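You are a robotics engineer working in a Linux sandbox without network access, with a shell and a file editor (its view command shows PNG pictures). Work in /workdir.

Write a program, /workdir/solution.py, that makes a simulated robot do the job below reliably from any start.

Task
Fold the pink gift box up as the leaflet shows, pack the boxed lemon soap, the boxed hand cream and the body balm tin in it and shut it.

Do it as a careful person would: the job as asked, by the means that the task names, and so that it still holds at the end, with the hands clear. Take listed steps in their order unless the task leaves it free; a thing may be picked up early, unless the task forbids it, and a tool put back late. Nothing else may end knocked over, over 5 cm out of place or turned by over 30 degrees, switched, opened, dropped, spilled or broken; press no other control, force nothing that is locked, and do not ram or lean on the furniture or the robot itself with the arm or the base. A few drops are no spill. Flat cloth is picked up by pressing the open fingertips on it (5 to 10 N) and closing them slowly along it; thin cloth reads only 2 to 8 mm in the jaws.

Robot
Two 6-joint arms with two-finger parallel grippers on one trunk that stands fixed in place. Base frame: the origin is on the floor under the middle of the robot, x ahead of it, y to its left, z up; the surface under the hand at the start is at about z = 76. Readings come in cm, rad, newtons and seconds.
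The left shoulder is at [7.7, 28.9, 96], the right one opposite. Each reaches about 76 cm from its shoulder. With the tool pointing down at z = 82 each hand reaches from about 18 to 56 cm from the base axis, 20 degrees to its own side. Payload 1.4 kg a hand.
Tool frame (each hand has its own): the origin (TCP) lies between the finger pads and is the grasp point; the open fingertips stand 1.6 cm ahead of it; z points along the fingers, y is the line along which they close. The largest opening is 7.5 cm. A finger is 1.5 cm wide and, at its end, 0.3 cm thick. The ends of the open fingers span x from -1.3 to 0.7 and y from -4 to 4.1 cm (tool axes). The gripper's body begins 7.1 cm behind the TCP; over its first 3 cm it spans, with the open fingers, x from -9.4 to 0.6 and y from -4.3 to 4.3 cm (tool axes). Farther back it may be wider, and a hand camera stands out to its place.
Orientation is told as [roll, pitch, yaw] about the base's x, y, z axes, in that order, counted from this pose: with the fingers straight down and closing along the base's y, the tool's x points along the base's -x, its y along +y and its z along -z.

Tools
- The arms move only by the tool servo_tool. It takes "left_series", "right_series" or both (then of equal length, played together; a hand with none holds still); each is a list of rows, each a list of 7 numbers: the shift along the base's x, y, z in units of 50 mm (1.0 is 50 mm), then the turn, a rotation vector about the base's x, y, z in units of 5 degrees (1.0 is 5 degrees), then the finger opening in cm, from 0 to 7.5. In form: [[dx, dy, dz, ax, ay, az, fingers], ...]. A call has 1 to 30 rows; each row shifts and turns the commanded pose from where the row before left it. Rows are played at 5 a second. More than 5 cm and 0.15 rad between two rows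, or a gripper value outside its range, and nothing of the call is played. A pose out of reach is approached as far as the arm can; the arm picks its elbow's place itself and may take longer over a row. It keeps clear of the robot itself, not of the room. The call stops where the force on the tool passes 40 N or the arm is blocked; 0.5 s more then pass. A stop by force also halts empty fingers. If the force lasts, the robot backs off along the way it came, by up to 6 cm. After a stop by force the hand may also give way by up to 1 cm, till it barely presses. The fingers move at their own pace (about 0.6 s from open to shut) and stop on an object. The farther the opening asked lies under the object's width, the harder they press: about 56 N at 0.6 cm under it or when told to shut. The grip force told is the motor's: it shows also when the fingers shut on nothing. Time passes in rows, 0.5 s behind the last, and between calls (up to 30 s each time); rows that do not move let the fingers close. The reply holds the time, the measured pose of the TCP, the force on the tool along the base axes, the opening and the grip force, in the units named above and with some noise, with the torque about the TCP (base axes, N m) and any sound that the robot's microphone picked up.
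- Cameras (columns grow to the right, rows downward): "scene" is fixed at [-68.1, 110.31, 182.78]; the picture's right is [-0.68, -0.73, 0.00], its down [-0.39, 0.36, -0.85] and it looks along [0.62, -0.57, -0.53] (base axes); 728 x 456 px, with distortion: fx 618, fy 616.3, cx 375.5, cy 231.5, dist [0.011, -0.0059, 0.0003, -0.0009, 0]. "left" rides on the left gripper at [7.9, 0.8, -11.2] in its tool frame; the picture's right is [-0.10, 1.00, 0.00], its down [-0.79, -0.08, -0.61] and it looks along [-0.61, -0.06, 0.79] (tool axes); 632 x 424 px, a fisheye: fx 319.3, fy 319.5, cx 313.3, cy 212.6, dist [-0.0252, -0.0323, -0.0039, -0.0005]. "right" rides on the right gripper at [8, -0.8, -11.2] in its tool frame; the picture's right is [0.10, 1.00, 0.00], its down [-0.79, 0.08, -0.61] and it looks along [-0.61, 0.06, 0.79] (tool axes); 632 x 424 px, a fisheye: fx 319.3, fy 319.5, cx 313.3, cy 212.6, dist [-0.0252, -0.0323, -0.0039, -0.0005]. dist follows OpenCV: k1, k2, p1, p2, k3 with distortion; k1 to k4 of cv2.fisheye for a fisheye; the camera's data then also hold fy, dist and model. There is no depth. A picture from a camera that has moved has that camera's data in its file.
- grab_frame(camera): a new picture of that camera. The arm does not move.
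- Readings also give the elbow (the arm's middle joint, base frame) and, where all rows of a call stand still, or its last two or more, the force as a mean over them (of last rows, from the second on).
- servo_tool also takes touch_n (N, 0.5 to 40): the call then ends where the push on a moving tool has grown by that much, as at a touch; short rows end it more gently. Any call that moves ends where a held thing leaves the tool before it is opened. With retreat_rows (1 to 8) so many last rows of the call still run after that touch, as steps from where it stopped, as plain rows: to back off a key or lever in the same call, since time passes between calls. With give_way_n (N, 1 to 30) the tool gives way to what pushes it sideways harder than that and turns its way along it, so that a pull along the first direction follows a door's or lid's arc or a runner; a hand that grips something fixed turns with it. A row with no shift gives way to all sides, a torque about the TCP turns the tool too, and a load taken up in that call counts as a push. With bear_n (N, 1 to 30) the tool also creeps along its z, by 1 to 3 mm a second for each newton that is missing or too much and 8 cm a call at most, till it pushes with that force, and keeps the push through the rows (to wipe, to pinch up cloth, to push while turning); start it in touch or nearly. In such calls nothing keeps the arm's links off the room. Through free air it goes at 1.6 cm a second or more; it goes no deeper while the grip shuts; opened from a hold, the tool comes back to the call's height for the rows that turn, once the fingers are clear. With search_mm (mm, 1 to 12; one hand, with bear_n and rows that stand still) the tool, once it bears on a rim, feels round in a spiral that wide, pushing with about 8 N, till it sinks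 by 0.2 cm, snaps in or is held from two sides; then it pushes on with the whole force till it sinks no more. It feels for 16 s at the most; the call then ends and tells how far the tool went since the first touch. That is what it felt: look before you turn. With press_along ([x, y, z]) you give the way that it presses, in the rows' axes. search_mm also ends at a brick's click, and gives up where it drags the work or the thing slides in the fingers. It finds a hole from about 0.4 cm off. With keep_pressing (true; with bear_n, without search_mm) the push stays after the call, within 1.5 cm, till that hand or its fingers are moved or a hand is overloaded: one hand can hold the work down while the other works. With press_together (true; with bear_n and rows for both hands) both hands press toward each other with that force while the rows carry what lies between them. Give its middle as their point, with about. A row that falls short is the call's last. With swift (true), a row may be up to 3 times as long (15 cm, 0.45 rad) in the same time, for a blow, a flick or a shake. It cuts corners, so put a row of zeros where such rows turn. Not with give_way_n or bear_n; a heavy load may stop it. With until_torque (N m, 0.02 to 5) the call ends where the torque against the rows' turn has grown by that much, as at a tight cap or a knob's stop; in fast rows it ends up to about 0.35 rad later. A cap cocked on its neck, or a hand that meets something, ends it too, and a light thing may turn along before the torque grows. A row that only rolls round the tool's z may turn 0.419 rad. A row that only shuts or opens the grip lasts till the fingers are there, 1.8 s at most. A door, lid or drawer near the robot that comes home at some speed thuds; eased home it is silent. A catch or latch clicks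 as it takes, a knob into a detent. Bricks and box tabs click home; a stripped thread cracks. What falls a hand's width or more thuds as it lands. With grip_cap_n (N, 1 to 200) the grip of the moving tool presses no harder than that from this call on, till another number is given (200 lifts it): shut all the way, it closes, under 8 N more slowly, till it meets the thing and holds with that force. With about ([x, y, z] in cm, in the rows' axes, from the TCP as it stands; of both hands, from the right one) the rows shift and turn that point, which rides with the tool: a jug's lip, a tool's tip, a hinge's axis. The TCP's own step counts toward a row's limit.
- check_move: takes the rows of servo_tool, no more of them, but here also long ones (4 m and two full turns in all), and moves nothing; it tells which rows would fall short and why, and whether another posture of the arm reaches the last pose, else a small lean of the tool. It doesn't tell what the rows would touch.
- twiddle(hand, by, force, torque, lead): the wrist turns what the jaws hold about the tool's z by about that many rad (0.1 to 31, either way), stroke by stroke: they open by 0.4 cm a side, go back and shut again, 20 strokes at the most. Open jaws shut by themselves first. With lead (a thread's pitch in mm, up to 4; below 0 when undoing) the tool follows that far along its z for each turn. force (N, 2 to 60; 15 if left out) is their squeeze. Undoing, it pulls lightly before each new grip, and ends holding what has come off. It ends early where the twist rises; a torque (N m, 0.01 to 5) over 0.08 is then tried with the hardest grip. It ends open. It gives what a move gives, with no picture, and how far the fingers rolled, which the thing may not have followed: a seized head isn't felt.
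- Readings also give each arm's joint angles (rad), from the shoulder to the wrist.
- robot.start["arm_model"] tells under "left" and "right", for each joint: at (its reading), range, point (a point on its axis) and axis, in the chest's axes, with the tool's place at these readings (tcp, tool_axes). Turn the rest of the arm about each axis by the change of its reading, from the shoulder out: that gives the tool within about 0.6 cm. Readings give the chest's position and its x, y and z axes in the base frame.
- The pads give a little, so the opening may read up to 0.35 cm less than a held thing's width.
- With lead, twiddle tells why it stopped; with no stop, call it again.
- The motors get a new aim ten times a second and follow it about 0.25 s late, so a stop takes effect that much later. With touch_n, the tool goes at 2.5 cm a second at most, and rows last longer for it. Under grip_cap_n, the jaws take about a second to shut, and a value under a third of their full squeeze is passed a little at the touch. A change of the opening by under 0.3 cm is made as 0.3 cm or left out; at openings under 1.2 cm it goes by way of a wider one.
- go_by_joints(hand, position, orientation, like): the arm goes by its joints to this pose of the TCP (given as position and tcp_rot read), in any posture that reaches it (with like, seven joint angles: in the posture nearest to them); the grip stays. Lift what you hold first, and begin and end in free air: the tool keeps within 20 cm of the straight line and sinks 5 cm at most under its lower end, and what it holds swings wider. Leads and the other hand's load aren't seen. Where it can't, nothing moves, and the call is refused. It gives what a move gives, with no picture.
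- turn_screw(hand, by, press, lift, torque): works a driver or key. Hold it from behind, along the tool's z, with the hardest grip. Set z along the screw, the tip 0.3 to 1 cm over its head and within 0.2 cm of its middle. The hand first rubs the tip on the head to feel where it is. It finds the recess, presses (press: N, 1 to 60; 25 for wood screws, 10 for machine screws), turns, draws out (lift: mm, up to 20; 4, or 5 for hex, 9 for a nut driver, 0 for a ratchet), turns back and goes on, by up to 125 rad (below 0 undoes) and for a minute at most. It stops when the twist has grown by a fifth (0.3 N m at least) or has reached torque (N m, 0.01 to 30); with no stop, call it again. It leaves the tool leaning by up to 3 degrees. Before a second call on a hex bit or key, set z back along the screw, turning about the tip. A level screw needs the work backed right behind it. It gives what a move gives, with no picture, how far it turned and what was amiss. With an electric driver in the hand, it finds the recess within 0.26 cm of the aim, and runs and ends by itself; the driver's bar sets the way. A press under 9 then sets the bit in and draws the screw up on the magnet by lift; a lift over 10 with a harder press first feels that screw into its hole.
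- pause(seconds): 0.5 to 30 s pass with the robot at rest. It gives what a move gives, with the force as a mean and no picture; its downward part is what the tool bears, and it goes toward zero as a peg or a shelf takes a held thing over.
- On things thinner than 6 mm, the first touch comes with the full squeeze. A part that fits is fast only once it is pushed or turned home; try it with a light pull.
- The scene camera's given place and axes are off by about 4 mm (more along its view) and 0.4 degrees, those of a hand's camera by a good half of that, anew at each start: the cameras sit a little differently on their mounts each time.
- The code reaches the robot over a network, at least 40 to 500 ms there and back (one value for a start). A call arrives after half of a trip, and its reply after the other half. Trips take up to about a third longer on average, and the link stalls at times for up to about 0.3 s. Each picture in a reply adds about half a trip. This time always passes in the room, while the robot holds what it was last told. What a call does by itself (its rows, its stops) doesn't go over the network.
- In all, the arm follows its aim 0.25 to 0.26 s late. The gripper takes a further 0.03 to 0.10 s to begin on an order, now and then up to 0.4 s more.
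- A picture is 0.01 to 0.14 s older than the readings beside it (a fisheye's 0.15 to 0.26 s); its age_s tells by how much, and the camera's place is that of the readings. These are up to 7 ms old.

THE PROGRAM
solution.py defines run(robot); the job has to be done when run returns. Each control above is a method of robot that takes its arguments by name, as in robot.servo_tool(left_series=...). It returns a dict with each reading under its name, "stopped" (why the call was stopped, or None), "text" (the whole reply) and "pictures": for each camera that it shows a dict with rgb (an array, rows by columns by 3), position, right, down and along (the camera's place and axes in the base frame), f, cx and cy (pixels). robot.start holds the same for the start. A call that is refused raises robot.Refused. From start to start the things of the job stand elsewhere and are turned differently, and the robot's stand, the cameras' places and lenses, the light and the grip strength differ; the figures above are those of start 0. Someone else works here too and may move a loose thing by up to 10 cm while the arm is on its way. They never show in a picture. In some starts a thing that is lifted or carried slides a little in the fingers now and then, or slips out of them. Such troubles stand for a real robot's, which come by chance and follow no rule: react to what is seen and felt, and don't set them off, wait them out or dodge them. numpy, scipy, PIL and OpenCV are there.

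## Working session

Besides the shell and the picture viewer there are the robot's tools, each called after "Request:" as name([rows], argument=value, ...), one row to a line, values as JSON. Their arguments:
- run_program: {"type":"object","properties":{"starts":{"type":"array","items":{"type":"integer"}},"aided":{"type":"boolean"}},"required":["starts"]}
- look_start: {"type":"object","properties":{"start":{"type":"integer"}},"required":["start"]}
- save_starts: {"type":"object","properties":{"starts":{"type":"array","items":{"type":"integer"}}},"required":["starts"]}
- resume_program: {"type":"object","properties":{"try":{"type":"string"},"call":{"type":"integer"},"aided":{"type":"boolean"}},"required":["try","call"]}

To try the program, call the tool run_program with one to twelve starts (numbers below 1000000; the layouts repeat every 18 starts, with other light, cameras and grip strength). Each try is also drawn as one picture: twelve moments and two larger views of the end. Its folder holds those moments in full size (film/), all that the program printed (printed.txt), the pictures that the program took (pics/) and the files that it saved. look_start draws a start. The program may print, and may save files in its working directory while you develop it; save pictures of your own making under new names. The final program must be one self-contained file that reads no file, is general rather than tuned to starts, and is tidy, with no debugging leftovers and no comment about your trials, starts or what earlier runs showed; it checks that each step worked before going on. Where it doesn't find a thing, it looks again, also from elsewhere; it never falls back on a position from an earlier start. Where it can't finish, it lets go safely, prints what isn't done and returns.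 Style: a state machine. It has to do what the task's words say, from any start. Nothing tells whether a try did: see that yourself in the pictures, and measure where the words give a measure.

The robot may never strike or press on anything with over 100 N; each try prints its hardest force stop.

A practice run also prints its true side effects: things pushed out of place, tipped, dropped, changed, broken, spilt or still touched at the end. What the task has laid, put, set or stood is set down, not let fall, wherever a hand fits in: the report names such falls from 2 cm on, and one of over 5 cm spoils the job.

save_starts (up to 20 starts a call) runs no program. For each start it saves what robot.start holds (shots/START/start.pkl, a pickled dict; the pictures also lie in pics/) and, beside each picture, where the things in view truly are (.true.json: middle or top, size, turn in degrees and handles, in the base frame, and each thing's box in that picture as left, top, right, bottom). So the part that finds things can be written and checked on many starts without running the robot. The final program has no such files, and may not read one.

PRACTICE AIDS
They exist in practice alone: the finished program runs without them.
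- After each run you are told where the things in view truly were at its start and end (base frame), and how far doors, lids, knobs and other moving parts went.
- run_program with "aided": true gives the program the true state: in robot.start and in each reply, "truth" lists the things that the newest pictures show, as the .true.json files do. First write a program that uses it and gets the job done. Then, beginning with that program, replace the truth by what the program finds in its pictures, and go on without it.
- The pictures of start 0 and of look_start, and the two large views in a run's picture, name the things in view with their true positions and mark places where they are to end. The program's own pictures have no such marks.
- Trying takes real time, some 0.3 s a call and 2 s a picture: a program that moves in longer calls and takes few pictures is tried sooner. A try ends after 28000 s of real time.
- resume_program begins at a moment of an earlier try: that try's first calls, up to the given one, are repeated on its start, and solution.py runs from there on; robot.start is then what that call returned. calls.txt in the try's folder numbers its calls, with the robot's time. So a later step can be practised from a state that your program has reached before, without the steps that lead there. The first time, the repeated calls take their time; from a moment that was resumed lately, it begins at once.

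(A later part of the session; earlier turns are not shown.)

```bash
cd /workdir; ls; wc -l src/*.py
```

```text
__pycache__
dev
pics
runs
shots
solution.py
src
start0
tab.py
   188 src/a_geom.py
   198 src/b_box.py
   261 src/c_vision.py
   109 src/c_world.py
   369 src/d_robot.py
   348 src/e_fold.py
   154 src/f_lid.py
   136 src/g_pack.py
   379 src/h_job.py
  2142 total
```

```bash
cd /workdir; cat src/a_geom.py src/b_box.py
```

```text
"""Fold the pink gift box as its leaflet shows, pack the three toiletries and shut the lid.

Lengths are in cm. The box's own axes are u (away from the robot), v (to the box's front)
and z (up from the table). A hand's place is the point between its fingertips.
"""
import collections
import copy
import enum
import functools
import itertools
from typing import NamedTuple

import cv2
import numpy as np
from scipy.ndimage import map_coordinates
from scipy.optimize import least_squares
from scipy.spatial.distance import cdist
from scipy.spatial.transform import Rotation

rad, deg, norm = np.radians, np.degrees, np.linalg.norm
U, V, UP = np.eye(3)
ZERO = np.zeros(3)
TABLE = 76.0
LEFT, RIGHT = HANDS = ('left', 'right')
SCENE = 'scene'
SIDE = {LEFT: 1., RIGHT: -1.}
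OTHER = {LEFT: RIGHT, RIGHT: LEFT}


class Setback(Exception):
    """A step did not go as it should have."""


# ---------------------------------------------------------------- geometry

def vec(*values):
    return np.array(values, float)


def unit(v):
    return v / (norm(v, axis=-1, keepdims=True) + 1e-12)


def turn(rotvec):
    return cv2.Rodrigues(np.asarray(rotvec, float))[0]


def rotvec(R):
    return Rotation.from_matrix(R).as_rotvec()


def rx(a):
    c, s = np.cos(a), np.sin(a)
    return np.array([[1, 0, 0], [0, c, -s], [0, s, c]])


def ry(a):
    c, s = np.cos(a), np.sin(a)
    return np.array([[c, 0, s], [0, 1, 0], [-s, 0, c]])


def rz(a):
    c, s = np.cos(a), np.sin(a)
    return np.array([[c, -s, 0], [s, c, 0], [0, 0, 1]])


def wrap(a):
    return (a + np.pi) % (2 * np.pi) - np.pi


def polar(first, second, degrees):
    """The direction that is turned from the first one toward the second."""
    return np.cos(rad(degrees)) * first + np.sin(rad(degrees)) * second


def balls(points, radius):
    return np.c_[points, np.full(len(points), radius)]


def grid(*axes):
    return np.array(list(itertools.product(*axes)), float)


def segment_distance(points, a, b):
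    t = np.clip((points - a) @ (b - a) / ((b - a) @ (b - a)), 0, 1)
    return norm(points - a - t[:, None] * (b - a), axis=1)


# ---------------------------------------------------------------- the arms' build

DOWN = np.diag([-1., 1, -1])
TIP = vec(0, 0, 1.66)
LIMITS = np.array([[-2.583, 3.019], [-1.536, 2.059], [0.035, 3.054],
                   [-1.536, 1.536], [0.035, 3.107], [-2.059, 2.059]])
STIFFNESS = vec(80, 80, 80, 10, 10, 10)
SHOULDER = {LEFT: vec(6, 30), RIGHT: vec(6, -30)}
UPPER_ARM, FOREARM, FOREARM_KINK = 26.4, np.hypot(24.5, 6), np.arctan2(6, 24.5)
PLATE = np.array([(-10, -42, 80), (16.4, 42, 85)])
LINK_WEIGHTS = vec(1.4, 1, .45, .4, .65) * 9.81


def hand(yaw=0, lean_u=0, lean_v=0):
    """Tool axes: fingers down, turned by yaw, then tipped toward +v and +u (degrees)."""
    return ry(-rad(lean_u)) @ rx(rad(lean_v)) @ rz(rad(yaw)) @ DOWN


def forward(h, q, shift=ZERO):
    """Fingertips, tool axes, and each joint's place and axis, for joint angles q."""
    s = SIDE[h]
    base, Ra = vec(*SHOULDER[h], 96) + shift, rz(-s * q[0])
    shoulder, Rb = base + 2 * Ra[:, 0], Ra @ ry(q[1])
    elbow, Rc = shoulder + UPPER_ARM * Rb[:, 2], Rb @ ry(q[2] - np.pi / 2)
    wrist, Rd = elbow + Rc @ vec(24.5, 0, 6), Rc @ ry(q[3] - np.pi / 2)
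    palm, Re = wrist - 7.4 * Rd[:, 2], Rd @ rx(s * (q[4] - np.pi / 2))
    R = Re @ rz(s * q[5]) @ DOWN
    places = np.array([base, shoulder, elbow, wrist, palm, palm])
    axes = np.array([-s * UP, Ra[:, 1], Ra[:, 1], Ra[:, 1], s * Rd[:, 0], s * Re[:, 2]])
    return palm + R @ (vec(4.4, 0, 16.63) + TIP), R, places, axes


def inverse(h, tip, R):
    """Joint angles for a pose, and the margin (rad) to the nearest limit; below 0 is out of reach."""
    s = SIDE[h]
    palm = tip - R @ (vec(4.4, 0, 16.63) + TIP) - vec(*SHOULDER[h], 96)
    azimuth = np.arctan2(palm[1], palm[0])
    z = rz(-azimuth) @ R[:, 2]
    sideways, pitch = np.arcsin(np.clip(z[1], -1, 1)), np.arctan2(-z[0], -z[2])
    out, up = np.hypot(palm[0], palm[1]) - 2 + 7.4 * np.sin(pitch), palm[2] + 7.4 * np.cos(pitch)
    span = np.hypot(out, up)
    bend = np.arccos(np.clip((span ** 2 - UPPER_ARM ** 2 - FOREARM ** 2) / (2 * UPPER_ARM * FOREARM), -1, 1))
    q1 = np.arctan2(out, up) - np.arctan2(FOREARM * np.sin(bend), UPPER_ARM + FOREARM * np.cos(bend))
    q2 = bend + FOREARM_KINK
    roll = (rz(azimuth) @ ry(pitch) @ rx(sideways)).T @ R @ DOWN
    q = vec(-s * azimuth, q1, q2, wrap(pitch + np.pi - q1 - q2), np.pi / 2 + s * sideways,
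            s * np.arctan2(roll[1, 0], roll[0, 0]))
    return q, min(joint_margin(q), (UPPER_ARM + FOREARM - span) / 10)


def joint_margin(q):
    return min((q - LIMITS[:, 0]).min(), (LIMITS[:, 1] - q).min())


def gravity_torque(h, q):
    _, R, P, axes = forward(h, q)
    middles = np.vstack([(P[1:4] + P[2:5]) / 2, P[4] + 3 * R[:, 2], P[4] + 8 * R[:, 2] + R[:, 0]])
    torque = np.zeros(6)
    for i in range(1, 6):
        lever = LINK_WEIGHTS[i - 1:] @ (middles[i - 1:] - P[i]) / 100
        torque[i] = lever[0] * axes[i, 1] - lever[1] * axes[i, 0]
    return torque


def hand_distance(points, opening):
    """Signed distance of points (tool axes, from the fingertips) to the fingers, body and camera."""
    def solid(*faces):
        faces = np.array(faces)
        return norm(np.maximum(faces, 0), axis=0) + np.minimum(faces.max(0), 0)

    top = np.maximum
    x, wide, back = points[..., 0], np.abs(points[..., 1]), -points[..., 2]
    y = wide - opening / 2
    return np.min([
        solid(top(-back, back - 3), top(x - .67 - .06 * back, (-.54 - .73 * back - x) / 1.24),
              top(-y, y - .27 - .13 * back)),
        solid(top(3 - back, back - 8), top(x - 1, top((2.37 - 1.7 * back - x) / 1.97, -9.2 - x)),
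              top(-y, top((y + .6 - .42 * back) / 1.08, y - 2.3))),
        solid(top(7.6 - back, back - 10.8), top(x - .7, -9.4 - x), wide - 4.4),
        solid(top(10 - back, back - 22), np.hypot(x + 4.4, wide) - 3.3),
        solid(top(11.3 - back, back - 17), top(x - 10.8, -x), wide - 2.6)], axis=0)


def hand_corners(opening):
    """Corners of the hand's outline, in tool axes from the fingertips."""
    rings = ((0, (-.54, .67), opening / 2 + .27), (3, (-2.8, .9), opening / 2 + .66),
             (7, (-9.3, 1), opening / 2 + 2.3), (10.8, (-9.4, .7), 4.4),
             (11.3, (6, 10.8), 2.6), (17, (-7.7, 3, 10.8), 2.6))
    return np.array([(x, s * y, -back) for back, xs, y in rings for x in xs for s in (-1, 1)])


def arm_balls(frame, opening):
    """Balls (x, y, z, radius) that roughly cover an arm and its hand."""
    tip, R, P, _ = frame
    links = [balls(np.linspace(a, b, 8), 4.) for a, b in zip(P[1:4], P[2:5])]
    fingers = [(x, s * (opening / 2 + y), z, r) for s in (-1, 1)
               for x, y, z, r in ((0, 0, -.7, 1), (-.8, 0, -2.7, 1.9), (-1.3, .3, -5, 2.6), (-4.5, .3, -6, 2.6))]
    parts = np.array(fingers + [(x, y, -9, 3.3) for x in (-1.8, -6.8) for y in (-2.2, 2.2)]
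                     + [(-4.4, 0, -14, 4), (3, 0, -15, 2), (8.5, 0, -13.5, 3)])
    return np.vstack(links + [np.c_[parts[:, :3] @ R.T + tip, parts[:, 3]]])


# ---------------------------------------------------------------- the box

HALF_CARD = 0.135
SIDE_CREASE, WALL_CREASE, EAR_CREASE, WING_CREASE = 9.15, 8.68, 8.35, 8.7
SIDE_HEIGHT, WALL, WALL_TOP, INNER_WALL, LID = 5.14, 5.12, 0.7, 4.9, 16.27
FAR, NEAR, FRONT, BACK = 1, -1, 1, -1


def side_name(su):
    return ('far' if su == FAR else 'near') + ' side'


def ear_name(su, sv):
    return ('far' if su == FAR else 'near') + (' front' if sv == FRONT else ' back') + ' ear'


def wing_name(su):
    return ('far' if su == FAR else 'near') + ' wing'


def blank_panels():
    """name: (parent, a point of its crease, the way out from the crease, outline) on the flat blank."""
    def mirrored(*half):
        return np.array(half + tuple((-u, v) for u, v in half[::-1]))

    panels = {
        'base': (None, ZERO, V, mirrored((9.15, -8.68), (9.15, 8.68))),
        'front wall': ('base', 8.68 * V, V, mirrored((9.33, 8.68), (9.33, 13.78))),
        'wall top': ('front wall', 13.78 * V, V, mirrored((8.9, 13.78), (8.9, 14.48))),
        'inner wall': ('wall top', 14.48 * V, V, mirrored((8.9, 14.48), (8.63, 19.38))),
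        'back wall': ('base', -8.68 * V, -V, mirrored((9.17, -13.83), (9.17, -8.68))),
        'lid': ('back wall', -13.83 * V, -V, mirrored((8.7, -30.1), (8.7, -13.83))),
        'flap': ('lid', -30.1 * V, -V, mirrored((7.03, -34.3), (8.24, -30.1)))}
    side = np.array([(9.15, -8.35), (14.29, -8.35), (14.29, 8.35), (9.15, 8.35)])
    ear = np.array([(9.5, 8.35), (14.12, 8.35), (14.12, 12.2), (13.1, 14.28), (9.5, 14.28)])
    wing = np.array([(8.7, -14.5), (10.33, -15.15), (11.85, -16.87), (13, -19.2), (13, -27.78), (8.7, -29.43)])
    for su in (FAR, NEAR):
        panels[side_name(su)] = ('base', SIDE_CREASE * su * U, su * U, side * [su, 1])
        for sv in (FRONT, BACK):
            panels[ear_name(su, sv)] = (side_name(su), EAR_CREASE * sv * V, sv * V, ear * [su, sv])
        panels[wing_name(su)] = ('lid', WING_CREASE * su * U, su * U, wing * [su, 1])
    return panels


class Blank:
    """The die-cut card: its panels, and points sampled over their faces and along their rims."""

    def __init__(self):
        self.panels = blank_panels()
        self.names = list(self.panels)
        count = len(self.names)
        self.parent = [p and self.names.index(p) for p, *_ in self.panels.values()]
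        self.crease = np.array([p[1] for p in self.panels.values()])
        self.axis = np.cross([p[2] for p in self.panels.values()], UP)
        self.carried = np.eye(count)
        for i in range(1, count):
            self.carried[i] += self.carried[self.parent[i]]
        self.sides = np.zeros((count, 6, 3))
        rims = []
        for i, (*_, outline) in enumerate(self.panels.values()):
            for k, (a, b) in enumerate(zip(outline, np.roll(outline, -1, 0))):
                length, along = norm(b - a), unit(b - a)
                out = vec(along[1], -along[0])
                out *= np.sign(out @ (a - outline.mean(0)))
                self.sides[i, k] = *out, -out @ a
                rims += [(i, *(a + t * along), 0, *out, 0) for t in np.arange(.45, length - .3, .55)]
        rims = np.array(rims)
        rims = rims[(rims[:, 2] < 19) | (np.abs(np.abs(rims[:, 1]) - 5) > 2)]  # not at the two tabs
        self.rim_panel, self.rim, self.rim_out = rims[:, 0].astype(int), rims[:, 1:4], rims[:, 4:]
        self.rim_cut = ~self.covering(self.rim + .05 * self.rim_out).any(1)
        spots = grid(np.arange(-14, 14.1, 1.4), np.arange(-34, 19.5, 1.4), [0])
        inside, self.face_panel = np.nonzero(self.covering(spots))
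        self.face = spots[inside]

    def covering(self, points):
        """Which panels cover each point of the flat blank."""
        return (np.einsum('pkj,nj->npk', self.sides[..., :2], points[:, :2]) + self.sides[..., 2] <= 0).all(2)


BLANK = Blank()
BOX_SIZE = 3 + len(BLANK.names)
FRONT_EDGE = (WALL_CREASE + HALF_CARD) * V


def crease_index(name):
    return 3 + BLANK.names.index(name)


class Box:
    """The box for one state: x, y, its turn, the tilt of its base and the angle of each crease."""

    def __init__(self, state):
        self.state = state[:BOX_SIZE].copy()
        self.place, self.axes = np.r_[state[:2], TABLE], rz(state[2])

    def __getitem__(self, name):
        return deg(self.state[crease_index(name)])

    def moved(self, pose):
        return Box(np.r_[pose, self.state[3:]])

    def world(self, points):
        return self.place + np.asarray(points, float) @ self.axes.T

    def local(self, points):
        return (points - self.place) @ self.axes

    def frames(self):
        """Each panel's turn and shift from the flat blank to the robot's base frame."""
        R, t = [self.axes @ rx(-rad(self['base']))], [self.world(tilted(self['base'], HALF_CARD * UP))]
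        for i, angle in enumerate(self.state[4:], 1):
            fold, up = turn(angle * BLANK.axis[i]), BLANK.parent[i]
            R.append(R[up] @ fold)
            t.append(t[up] + R[up] @ (BLANK.crease[i] - fold @ BLANK.crease[i]))
        return np.array(R), np.array(t)

    def surface(self, rims=False):
        """Points on the card."""
        points, panel = BLANK.face, BLANK.face_panel
        if rims:
            points, panel = np.vstack([points, BLANK.rim[::2]]), np.r_[panel, BLANK.rim_panel[::2]]
        R, t = self.frames()
        return np.einsum('nij,nj->ni', R[panel], points) + t[panel]


def tilted(degrees, point):
    """A point of the box when that is tipped up about its lower front edge."""
    return FRONT_EDGE + rx(-rad(degrees)) @ (point - FRONT_EDGE)


def first_hits(frames, origin, points):
    """Where the ray from the origin through each point meets each panel (1 is at the point)."""
    R, t = frames
    start = np.einsum('pji,pj->pi', R, origin - t)
    ray = np.einsum('pji,nj->npi', R, points - origin)
    reach = -start[:, 2] / np.where(np.abs(ray[..., 2]) < 1e-9, 1e-9, ray[..., 2])
    spot = start[:, :2] + reach[..., None] * ray[..., :2]
    inside = (np.einsum('pkj,npj->npk', BLANK.sides[..., :2], spot) + BLANK.sides[..., 2] <= .02).all(2)
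    return np.where(inside & (reach > 0), reach, np.inf)


# ---------------------------------------------------------------- what is believed

# An arm's errors: each joint's offset, its flex under load and its play, the camera's seat, the arm's shift.
OFFSET, FLEX, PLAY, SEAT, SHIFT = slice(0, 6), slice(6, 12), slice(12, 18), slice(18, 24), slice(24, 27)
ARM_MEAN = np.r_[np.zeros(6), rad([0, .05, .06, .5, .5, .5]), np.zeros(15)]
ARM_SPREAD = np.r_[rad([.5, .5, .5, 2.5, 2.2, 2.7]), rad([.02, .04, .07, .3, .3, .2]), rad([.2, .12, .12, .2, .2, .2]),
                   .22, .2, .25, rad([.22, .22, .22]), .3, .3, .3]
PART = {LEFT: BOX_SIZE + np.arange(27), RIGHT: BOX_SIZE + 27 + np.arange(27)}
POSE = np.arange(3)


class Belief:
    """One Gaussian over the box's state and the errors of both arms."""

    def __init__(self):
        self.state = np.r_[np.zeros(BOX_SIZE), ARM_MEAN, ARM_MEAN]
        root = np.diag(np.r_[3, 3, .1, np.full(BOX_SIZE - 3, .002), ARM_SPREAD, ARM_SPREAD])
        for part in PART.values():  # the wrist's offsets turn the hand but hardly move its fingertips
            root[part[0]] += .38 * root[part[4]]
            root[part[SHIFT][0]] += 24 * root[part[3]]
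        self.cov = root @ root.T

    @property
    def box(self):
        return Box(self.state)

    def spread(self, name):
        return deg(np.sqrt(self.cov[crease_index(name), crease_index(name)]))

    def reset(self, index, value, spread):
        self.state[index] = value
        self.cov[index], self.cov[:, index] = 0, 0
        self.cov[index, index] = np.square(spread)

    def measure(self, index, value, cov):
        gain = self.cov[:, index] @ np.linalg.inv(self.cov[np.ix_(index, index)] + cov)
        self.state, self.cov = self.state + gain @ (value - self.state[index]), self.cov - gain @ self.cov[index]

    def expect(self, name, angle=None, spread=2.):
        """Say at what angle a crease should now stand, and how sure that is (degrees)."""
        self.reset(crease_index(name), rad(self.box[name] if angle is None else angle), rad(spread))

    def loosen(self, shift=.6, degrees=2., creases=1.):
        """The box has been handled and may have given way by so much."""
        bent = np.abs(self.state[3:BOX_SIZE]) > rad(2)
        index = np.arange(BOX_SIZE)
        self.cov[index, index] += np.r_[shift, shift, rad(degrees), rad(creases) * (bent + .1)] ** 2

    def fade(self, h, kept):
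        """An arm has moved, so less is known of its play."""
        index = PART[h][PLAY]
        self.state[index] *= kept
        self.cov[index] *= kept
        self.cov[:, index] *= kept
        self.cov[index, index] += (1 - kept ** 2) * ARM_SPREAD[PLAY] ** 2
```

```bash
cd /workdir; cat src/d_robot.py
```

```text
# ---------------------------------------------------------------- the robot

OPEN, SHUT, FULL_GRIP = 7.5, 0., 200.
TRUNK = np.array([(x, y, z, .8) for x, z in ((16.4, 80), (16.4, 82.5), (16.4, 85), (13, 85), (9, 85))
                  for y in range(-42, 43, 2)] + [(-4.5, 0, z, 3) for z in range(86, 140, 3)])
JOINT_TRAVEL = vec(35, 35, 30, 22, 20, 8)
NO_GIVE, MOST_GIVE = np.zeros(6), rad([5, 7, 6, 13, 13, 13])
PARKING = (((24, 21, 96), 0, 0, 0), ((32, 38, 97), 0, 0, 0), ((36, 46, 97), -40, 20, -10), ((22, 30, 99), 0, 0, 0))


class Goal(NamedTuple):
    """A pose of the hand in the box's axes, the load that it is to exert there, and its opening."""
    at: np.ndarray
    R: np.ndarray
    force: np.ndarray = ZERO
    torque: np.ndarray = ZERO
    opening: float = None


class Arm:
    """One arm. Its joints are soft: the order leads the joints by the give that makes a force."""

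    def __init__(self, bot, name):
        self.bot, self.name = bot, name
        start = bot.robot.start
        self.take(start)
        self.order, self.give, self.anchor = self.joints, NO_GIVE, self.joints
        self.opening, self.cap, self.least_margin = OPEN, FULL_GRIP, 0.
        self.hold, self.load = None, np.zeros((0, 3))
        (tip, R, *_), (position, axes) = forward(name, self.joints), camera_pose(start['pictures'][name])
        self.seat = R.T @ (position - tip), R.T @ axes

    def take(self, reply):
        R = Rotation.from_euler('xyz', reply[self.name + '_tcp_rot']).as_matrix() @ DOWN
        self.joints = inverse(self.name, reply[self.name + '_position'] + R @ TIP, R)[0]
        self.width, self.force = reply[self.name + '_grip_width'], np.array(reply[self.name + '_contact_force'])

    @property
    def errors(self):
        return self.bot.belief.state[PART[self.name]]

    def frame(self, links):
        return forward(self.name, links, self.errors[SHIFT])

    def reach(self, tip, R):
        return inverse(self.name, tip - self.errors[SHIFT], R)

    def balls(self):
        return arm_balls(self.frame(self.links()), self.opening)

    def error(self, q, give, errors=None):
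        """How far the links stand from the motors' readings."""
        e = self.errors if errors is None else errors
        return e[OFFSET] + e[PLAY] + e[FLEX] * (gravity_torque(self.name, q) - STIFFNESS * give)

    def links(self):
        return self.joints + self.error(self.joints, self.order - self.joints)

    def aimed_links(self):
        return self.order - self.give + self.error(self.order - self.give, self.give)

    def order_for(self, links, give):
        order = links - self.error(links - self.error(links, give), give) + give
        if joint_margin(order) < .01:
            raise Setback(f'the {self.name} arm is at the end of a joint')
        return order

    def pose(self, pad=ZERO):
        """Where a spot of the hand is, and the hand's axes, in the box's axes."""
        box, (tip, R, *_) = self.bot.box, self.frame(self.links())
        return box.local(tip + R @ pad), box.axes.T @ R

    def where(self, pad=ZERO):
        return self.pose(pad)[0]

    def solve(self, at, R, pad=ZERO, box=None):
        """Link angles and their margin for a pose in the box's axes."""
        box = box or self.bot.box
        return self.reach(box.world(at - R @ pad), box.axes @ R)

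    def way(self, goals, pad=ZERO, speed=1.5, spin=.1, give=None, opening=None):
        """Rows of (order, give, opening) that take a spot of the hand straight from goal to goal."""
        box, rows = self.bot.box, []
        tip, R, *_ = self.frame(self.aimed_links())
        at, R, held = box.local(tip + R @ pad), box.axes.T @ R, self.give
        opening = self.opening if opening is None else opening
        for goal in goals:
            _, _, places, axes = self.frame(self.solve(goal.at, goal.R, pad, box)[0])
            load = np.cross(axes, box.world(goal.at) - places) / 100 @ box.axes @ goal.force + axes @ box.axes @ goal.torque
            wanted = load / STIFFNESS if give is None else give
            swing, wide = rotvec(goal.R @ R.T), opening if goal.opening is None else goal.opening
            count = int(max(norm(goal.at - at) / speed, norm(swing) / spin + norm(wanted - held) / .04)) + 1
            for t in np.arange(1, count + 1) / count:
                links, margin = self.solve(at + t * (goal.at - at), turn(t * swing) @ R, pad, box)
                if margin < self.least_margin:
                    raise Setback(f'a place is out of the {self.name} arm\'s reach')
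                part = held + t * (wanted - held)
                rows.append((self.order_for(links, part), part, opening + t * (wide - opening)))
            at, R, held, opening = goal.at, goal.R, wanted, wide
        return rows

    def move(self, *goals, cap=None, **manner):
        self.bot.play({self: self.way(goals, **manner)}, **self.limit(cap))

    def present_give(self):
        give = self.order - self.joints
        return give / max(1, np.abs(give / MOST_GIVE).max())

    def follow(self, *goals, pad=ZERO, speed=.7, tolerance=.2, repeats=3):
        """Go from goal to goal, each time making up for what the hand fell short by."""
        for i, goal in enumerate(goals + goals[-1:] * repeats):
            if i >= len(goals) and norm(self.where(pad) - goal.at) < tolerance:
                break
            self.move(goal, pad=pad, speed=speed, give=self.present_give())

    def limit(self, cap):
        """Options that cap the fingers' force; a cap stays until it is changed."""
        options, self.cap = {} if cap in (None, self.cap) else {'grip_cap_n': cap}, cap or self.cap
        return options

    def grip(self, opening, cap=FULL_GRIP, rows=4):
        self.bot.play({self: [(self.order, self.give, opening)] * rows}, **self.limit(cap))

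    def holds_card(self):
        return .1 < self.width < .6

    def rise(self, height, opening=None):
        (at, R), self.hold = self.pose(), None
        if at[2] < height:
            self.move(Goal(vec(*at[:2], height), R, opening=opening), speed=2.5)

    def fade(self, q):
        self.bot.belief.fade(self.name, min(.97, np.exp(-norm(q - self.anchor) / 1.2)))
        self.anchor = q

    def gap(self, q, opening, things):
        """The least gap between the arm and these balls."""
        (tip, R, P, _), middles, radii = self.frame(q), things[:, :3], things[:, 3]
        near = norm(middles - tip, axis=1) < 32
        close = (middles[near] - tip) @ R
        return min((hand_distance(close, opening) - radii[near]).min(initial=9),
                   (cdist(self.load, close) - radii[near]).min(initial=9),
                   (segment_distance(middles, P[2], P[3]) - radii).min() - 3.5,
                   (segment_distance(middles, P[3], P[4]) - radii).min() - 4)

    def room(self, q, opening, things):
        """The least gap between the arm and these balls, the table and its own shoulder."""
        tip, R, P, _ = self.frame(q)
        corners = hand_corners(opening) @ R.T + tip
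        return min(self.gap(q, opening, things), corners[:, 2].min() - TABLE,
                   segment_distance(corners, P[0] - 12 * UP, P[1]).min() - 6,
                   segment_distance(corners, P[1], P[2]).min() - 4)

    def route(self, start, end, opening, floor):
        """Postures from start to end between which the arm keeps clear of everything."""
        things, chance = self.bot.obstacles(self), np.random.default_rng(0)
        ends = [(q, self.room(q, opening, things)) for q in (start, end)]

        def free(a, b):
            for q in chance.permutation(np.linspace(a, b, int(np.abs(b - a) @ JOINT_TRAVEL / 2) + 2)):
                needed = min(2, *(gap - .3 + .1 * np.abs(q - at) @ JOINT_TRAVEL for at, gap in ends))
                if self.room(q, opening, things) < needed or self.frame(q)[0][2] < TABLE + floor:
                    return False
            return True

        for attempt in range(2000):
            count = 0 if attempt == 0 else 1 + attempt % 2 * (attempt > 60)
            detour = [np.clip(start + t * (end - start) + chance.normal(0, min(.1 + attempt * .003, .6), 6),
                              LIMITS[:, 0] + .15, LIMITS[:, 1] - .15) for t in np.sort(chance.random(count))]
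            postures = [start, *detour, end]
            if all(free(a, b) for a, b in zip(postures, postures[1:])):
                return postures
        raise Setback(f'the {self.name} arm finds no free way')

    def fly_to(self, links, opening=None, floor=0.):
        """Go through free air to a posture, with the fingertips at least so far above the table."""
        opening, self.hold = self.opening if opening is None else opening, None
        self.fade(links)
        postures = self.route(self.aimed_links(), links, max(opening, self.width), floor)
        rows = []
        for a, b in zip(postures, postures[1:]):
            count = int(max(np.abs(b - a) @ JOINT_TRAVEL / 4, np.abs(b - a).max() / .14)) + 1
            rows += [(self.order_for(q, NO_GIVE), NO_GIVE, opening) for q in np.linspace(a, b, count + 1)[1:]]
        self.bot.play({self: rows})

    def fly(self, at, R, pad=ZERO, opening=None, floor=0.):
        links, margin = self.solve(at, R, pad)
        if margin < self.least_margin + .01:
            raise Setback(f'a place is out of the {self.name} arm\'s reach')
        self.fly_to(links, opening, floor)

    def park(self):
        """Go out of the way of the box and of the other arm."""
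        s, things = SIDE[self.name], self.bot.obstacles(self)
        places = [self.reach(vec(x, s * y, z), hand(s * yaw, lean_u, s * lean_v))[0]
                  for (x, y, z), yaw, lean_u, lean_v in PARKING[self.name == RIGHT:]]
        best = max(places, key=lambda q: min(self.room(q, OPEN, things), 3.5))
        if np.abs(best - self.links()).max() > .15:
            self.rise(9.5 if self.hold else 2)
            self.fly_to(best)

    def glance(self, *guesses):
        return self.bot.look(self.bot.view(self.name), *guesses)

    def hover(self, at, R, pad=ZERO, opening=None):
        """Fly to where a piece of work begins, and make sure that the box is still in its place."""
        self.fly(at, R, pad, opening)
        before, fit = self.bot.box.place, self.glance()
        if fit and (norm(self.bot.box.place - before) > 2.5 or fit.expected[0] > 50 and fit.share < .35):
            raise Setback('the box is not where it was')

    def camera_at(self, q, give, errors):
        tip, R, *_ = forward(self.name, q + self.error(q, give, errors), errors[SHIFT])
        return tip + R @ (self.seat[0] + errors[SEAT][:3]), R @ turn(errors[SEAT][3:]) @ self.seat[1]


class Bot:
    """Both arms, the cameras and what is believed about the box and the things around it."""

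    def __init__(self, robot):
        self.robot, self.belief, self.heard = robot, Belief(), ''
        self.left, self.right = self.arms = Arm(self, LEFT), Arm(self, RIGHT)
        self.gains = {camera: white_balance(picture) for camera, picture in robot.start['pictures'].items()}
        self.things = {}

    @property
    def box(self):
        return self.belief.box

    def other(self, arm):
        return self.right if arm is self.left else self.left

    def fixtures(self):
        return np.vstack([TRUNK, *self.things.values()])

    def obstacles(self, arm):
        card = self.box.surface(rims=True)
        return np.vstack([balls(card[card[:, 2] > TABLE + .6], .15), self.fixtures(), self.other(arm).balls()])

    def play(self, ways, **options):
        """Play each arm's rows, those of two arms stretched to the same length."""
        length = max(map(len, ways.values()))
        orders, series, rows = {arm: arm.order for arm in ways}, {arm: [] for arm in ways}, {arm: [] for arm in ways}
        for i in range(1, length + 1):
            targets = {arm: way[-(-i * len(way) // length) - 1] for arm, way in ways.items()}
            steps = [tool_step(arm.name, orders[arm], target[0]) for arm, target in targets.items()]
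            count = int(max(max(norm(shift) / 4.5, norm(swing) / .135) for shift, swing in steps)) + 1
            for arm, (target, give, opening) in targets.items():
                for order in np.linspace(orders[arm], target, count + 1)[1:]:
                    shift, swing = tool_step(arm.name, orders[arm], order)
                    series[arm].append([*map(float, shift / 5), *map(float, deg(swing) / 5), float(opening)])
                    rows[arm].append((order, give, opening))
                    orders[arm] = order
        for i in range(0, max(map(len, series.values())), 30):
            reply = self.robot.servo_tool(**{arm.name + '_series': s[i:i + 30] for arm, s in series.items()}, **options)
            for arm in ways:
                arm.order, arm.give, arm.opening = rows[arm][i:i + 30][-1]
            self.take(reply)

    def take(self, reply):
        for arm in self.arms:
            arm.take(reply)
        self.heard += ' '.join(line for line in reply['text'].splitlines() if line.startswith('heard'))
        short = [arm for arm in self.arms if reply['stopped'] or f'{arm.name} hand out of reach' in reply['text']]
        for arm in short:
            arm.order, arm.give = arm.joints, NO_GIVE
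        if short:
            raise Setback(reply['stopped'] or f'the {short[0].name} arm fell short')

    def wait(self, seconds):
        self.take(self.robot.pause(seconds=seconds))

    def view(self, camera, picture=None):
        picture = picture or self.robot.grab_frame(camera=camera)['pictures'][camera]
        hiding = np.vstack([arm.balls() for arm in self.arms if arm.name != camera])
        if camera == SCENE:
            return View(camera, picture, self.gains[camera], hiding)
        arm, (position, axes) = self.left if camera == LEFT else self.right, camera_pose(picture)
        R = axes @ arm.seat[1].T
        q = inverse(camera, position - R @ arm.seat[0], R)[0]
        arm.fade(q)
        view = View(camera, picture, self.gains[camera], hiding, functools.partial(arm.camera_at, q, arm.order - q))
        view.place(self.belief.state)
        view.blank_out(*arm.frame(q + arm.error(q, arm.order - q))[:2], arm.width)
        return view

    def look(self, view, *guesses):
        """Update the belief from a view, trying it also with each guess at crease angles."""
        priors = [copy.deepcopy(self.belief) for _ in range(1 + len(guesses))]
        for prior, guess in zip(priors[1:], guesses):
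            for name, angle in guess.items():
                prior.expect(name, angle, 8)
        fit = max((Fit(view, prior) for prior in priors), key=lambda f: f.score)
        if fit.share < .75:
            view.place(self.belief.state)
            pose = self.seek([view], self.belief.state[POSE], (12, 12, rad(24)))
            for prior in priors:
                prior.reset(POSE, pose, (2, 2, .1))
            moved = max((Fit(view, prior) for prior in priors), key=lambda f: f.score)
            fit = moved if moved.score > fit.score + 25 else fit
        if fit.sound:
            self.belief = fit.belief
        view.place(self.belief.state)
        return fit

    def can(self, routine, pose, slack):
        """Whether the arms would have room for a routine with the box at some pose."""
        try:
            routine(Rehearsal(self, pose, slack))
        except Setback:
            return False
        return True

    def seek(self, views, around, spans):
        points = self.box.local(self.box.surface())
        return search(views, points, np.ones(len(points)), around, spans)[0]


class StandIn(Arm):
    """An arm in a rehearsal: it goes straight from goal to goal."""

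    def __init__(self, bot, arm):
        self.__dict__.update(arm.__dict__, bot=bot, least_margin=.06 + .06 * bot.slack, hold=None)

    def way(self, goals, pad=ZERO, opening=None, **_):
        return super().way(goals, pad, speed=99, spin=9, opening=opening)

    def follow(self, *goals, pad=ZERO, **_):
        self.move(*goals, pad=pad)

    def fly_to(self, links, opening=None, floor=0.):
        self.bot.play({self: [(self.order_for(links, NO_GIVE), NO_GIVE, self.opening if opening is None else opening)]})

    def rise(self, height, opening=None):
        self.hold = None

    def glance(self, *guesses):
        return None

    def park(self):
        pass


class Rehearsal(Bot):
    """Goes through moves in thought, with the box at some pose, and raises Setback where room is short."""

    def __init__(self, bot, pose, slack):
        self.belief, self.slack, self.heard = copy.deepcopy(bot.belief), slack, ''
        self.belief.state[POSE] = pose
        self.left, self.right = self.arms = [StandIn(self, arm) for arm in bot.arms]
        self.things, self.fixed = bot.things, bot.fixtures()

    def play(self, ways, **options):
        for arm, way in ways.items():
            for arm.order, arm.give, arm.opening in way:
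                arm.joints, arm.width = arm.order - arm.give, max(arm.opening, .2)
                if joint_margin(arm.order) < arm.least_margin - .04 or arm.gap(arm.links(), arm.opening, self.fixed) < self.slack:
                    raise Setback(f'the {arm.name} arm has no room')

    def wait(self, seconds):
        pass


def tool_step(h, a, b):
    """The shift of the tool centre point and the turn of the hand between two postures."""
    (tip_a, R_a, *_), (tip_b, R_b, *_) = forward(h, a), forward(h, b)
    return tip_b - tip_a - (R_b - R_a) @ TIP, rotvec(R_b @ R_a.T)
```

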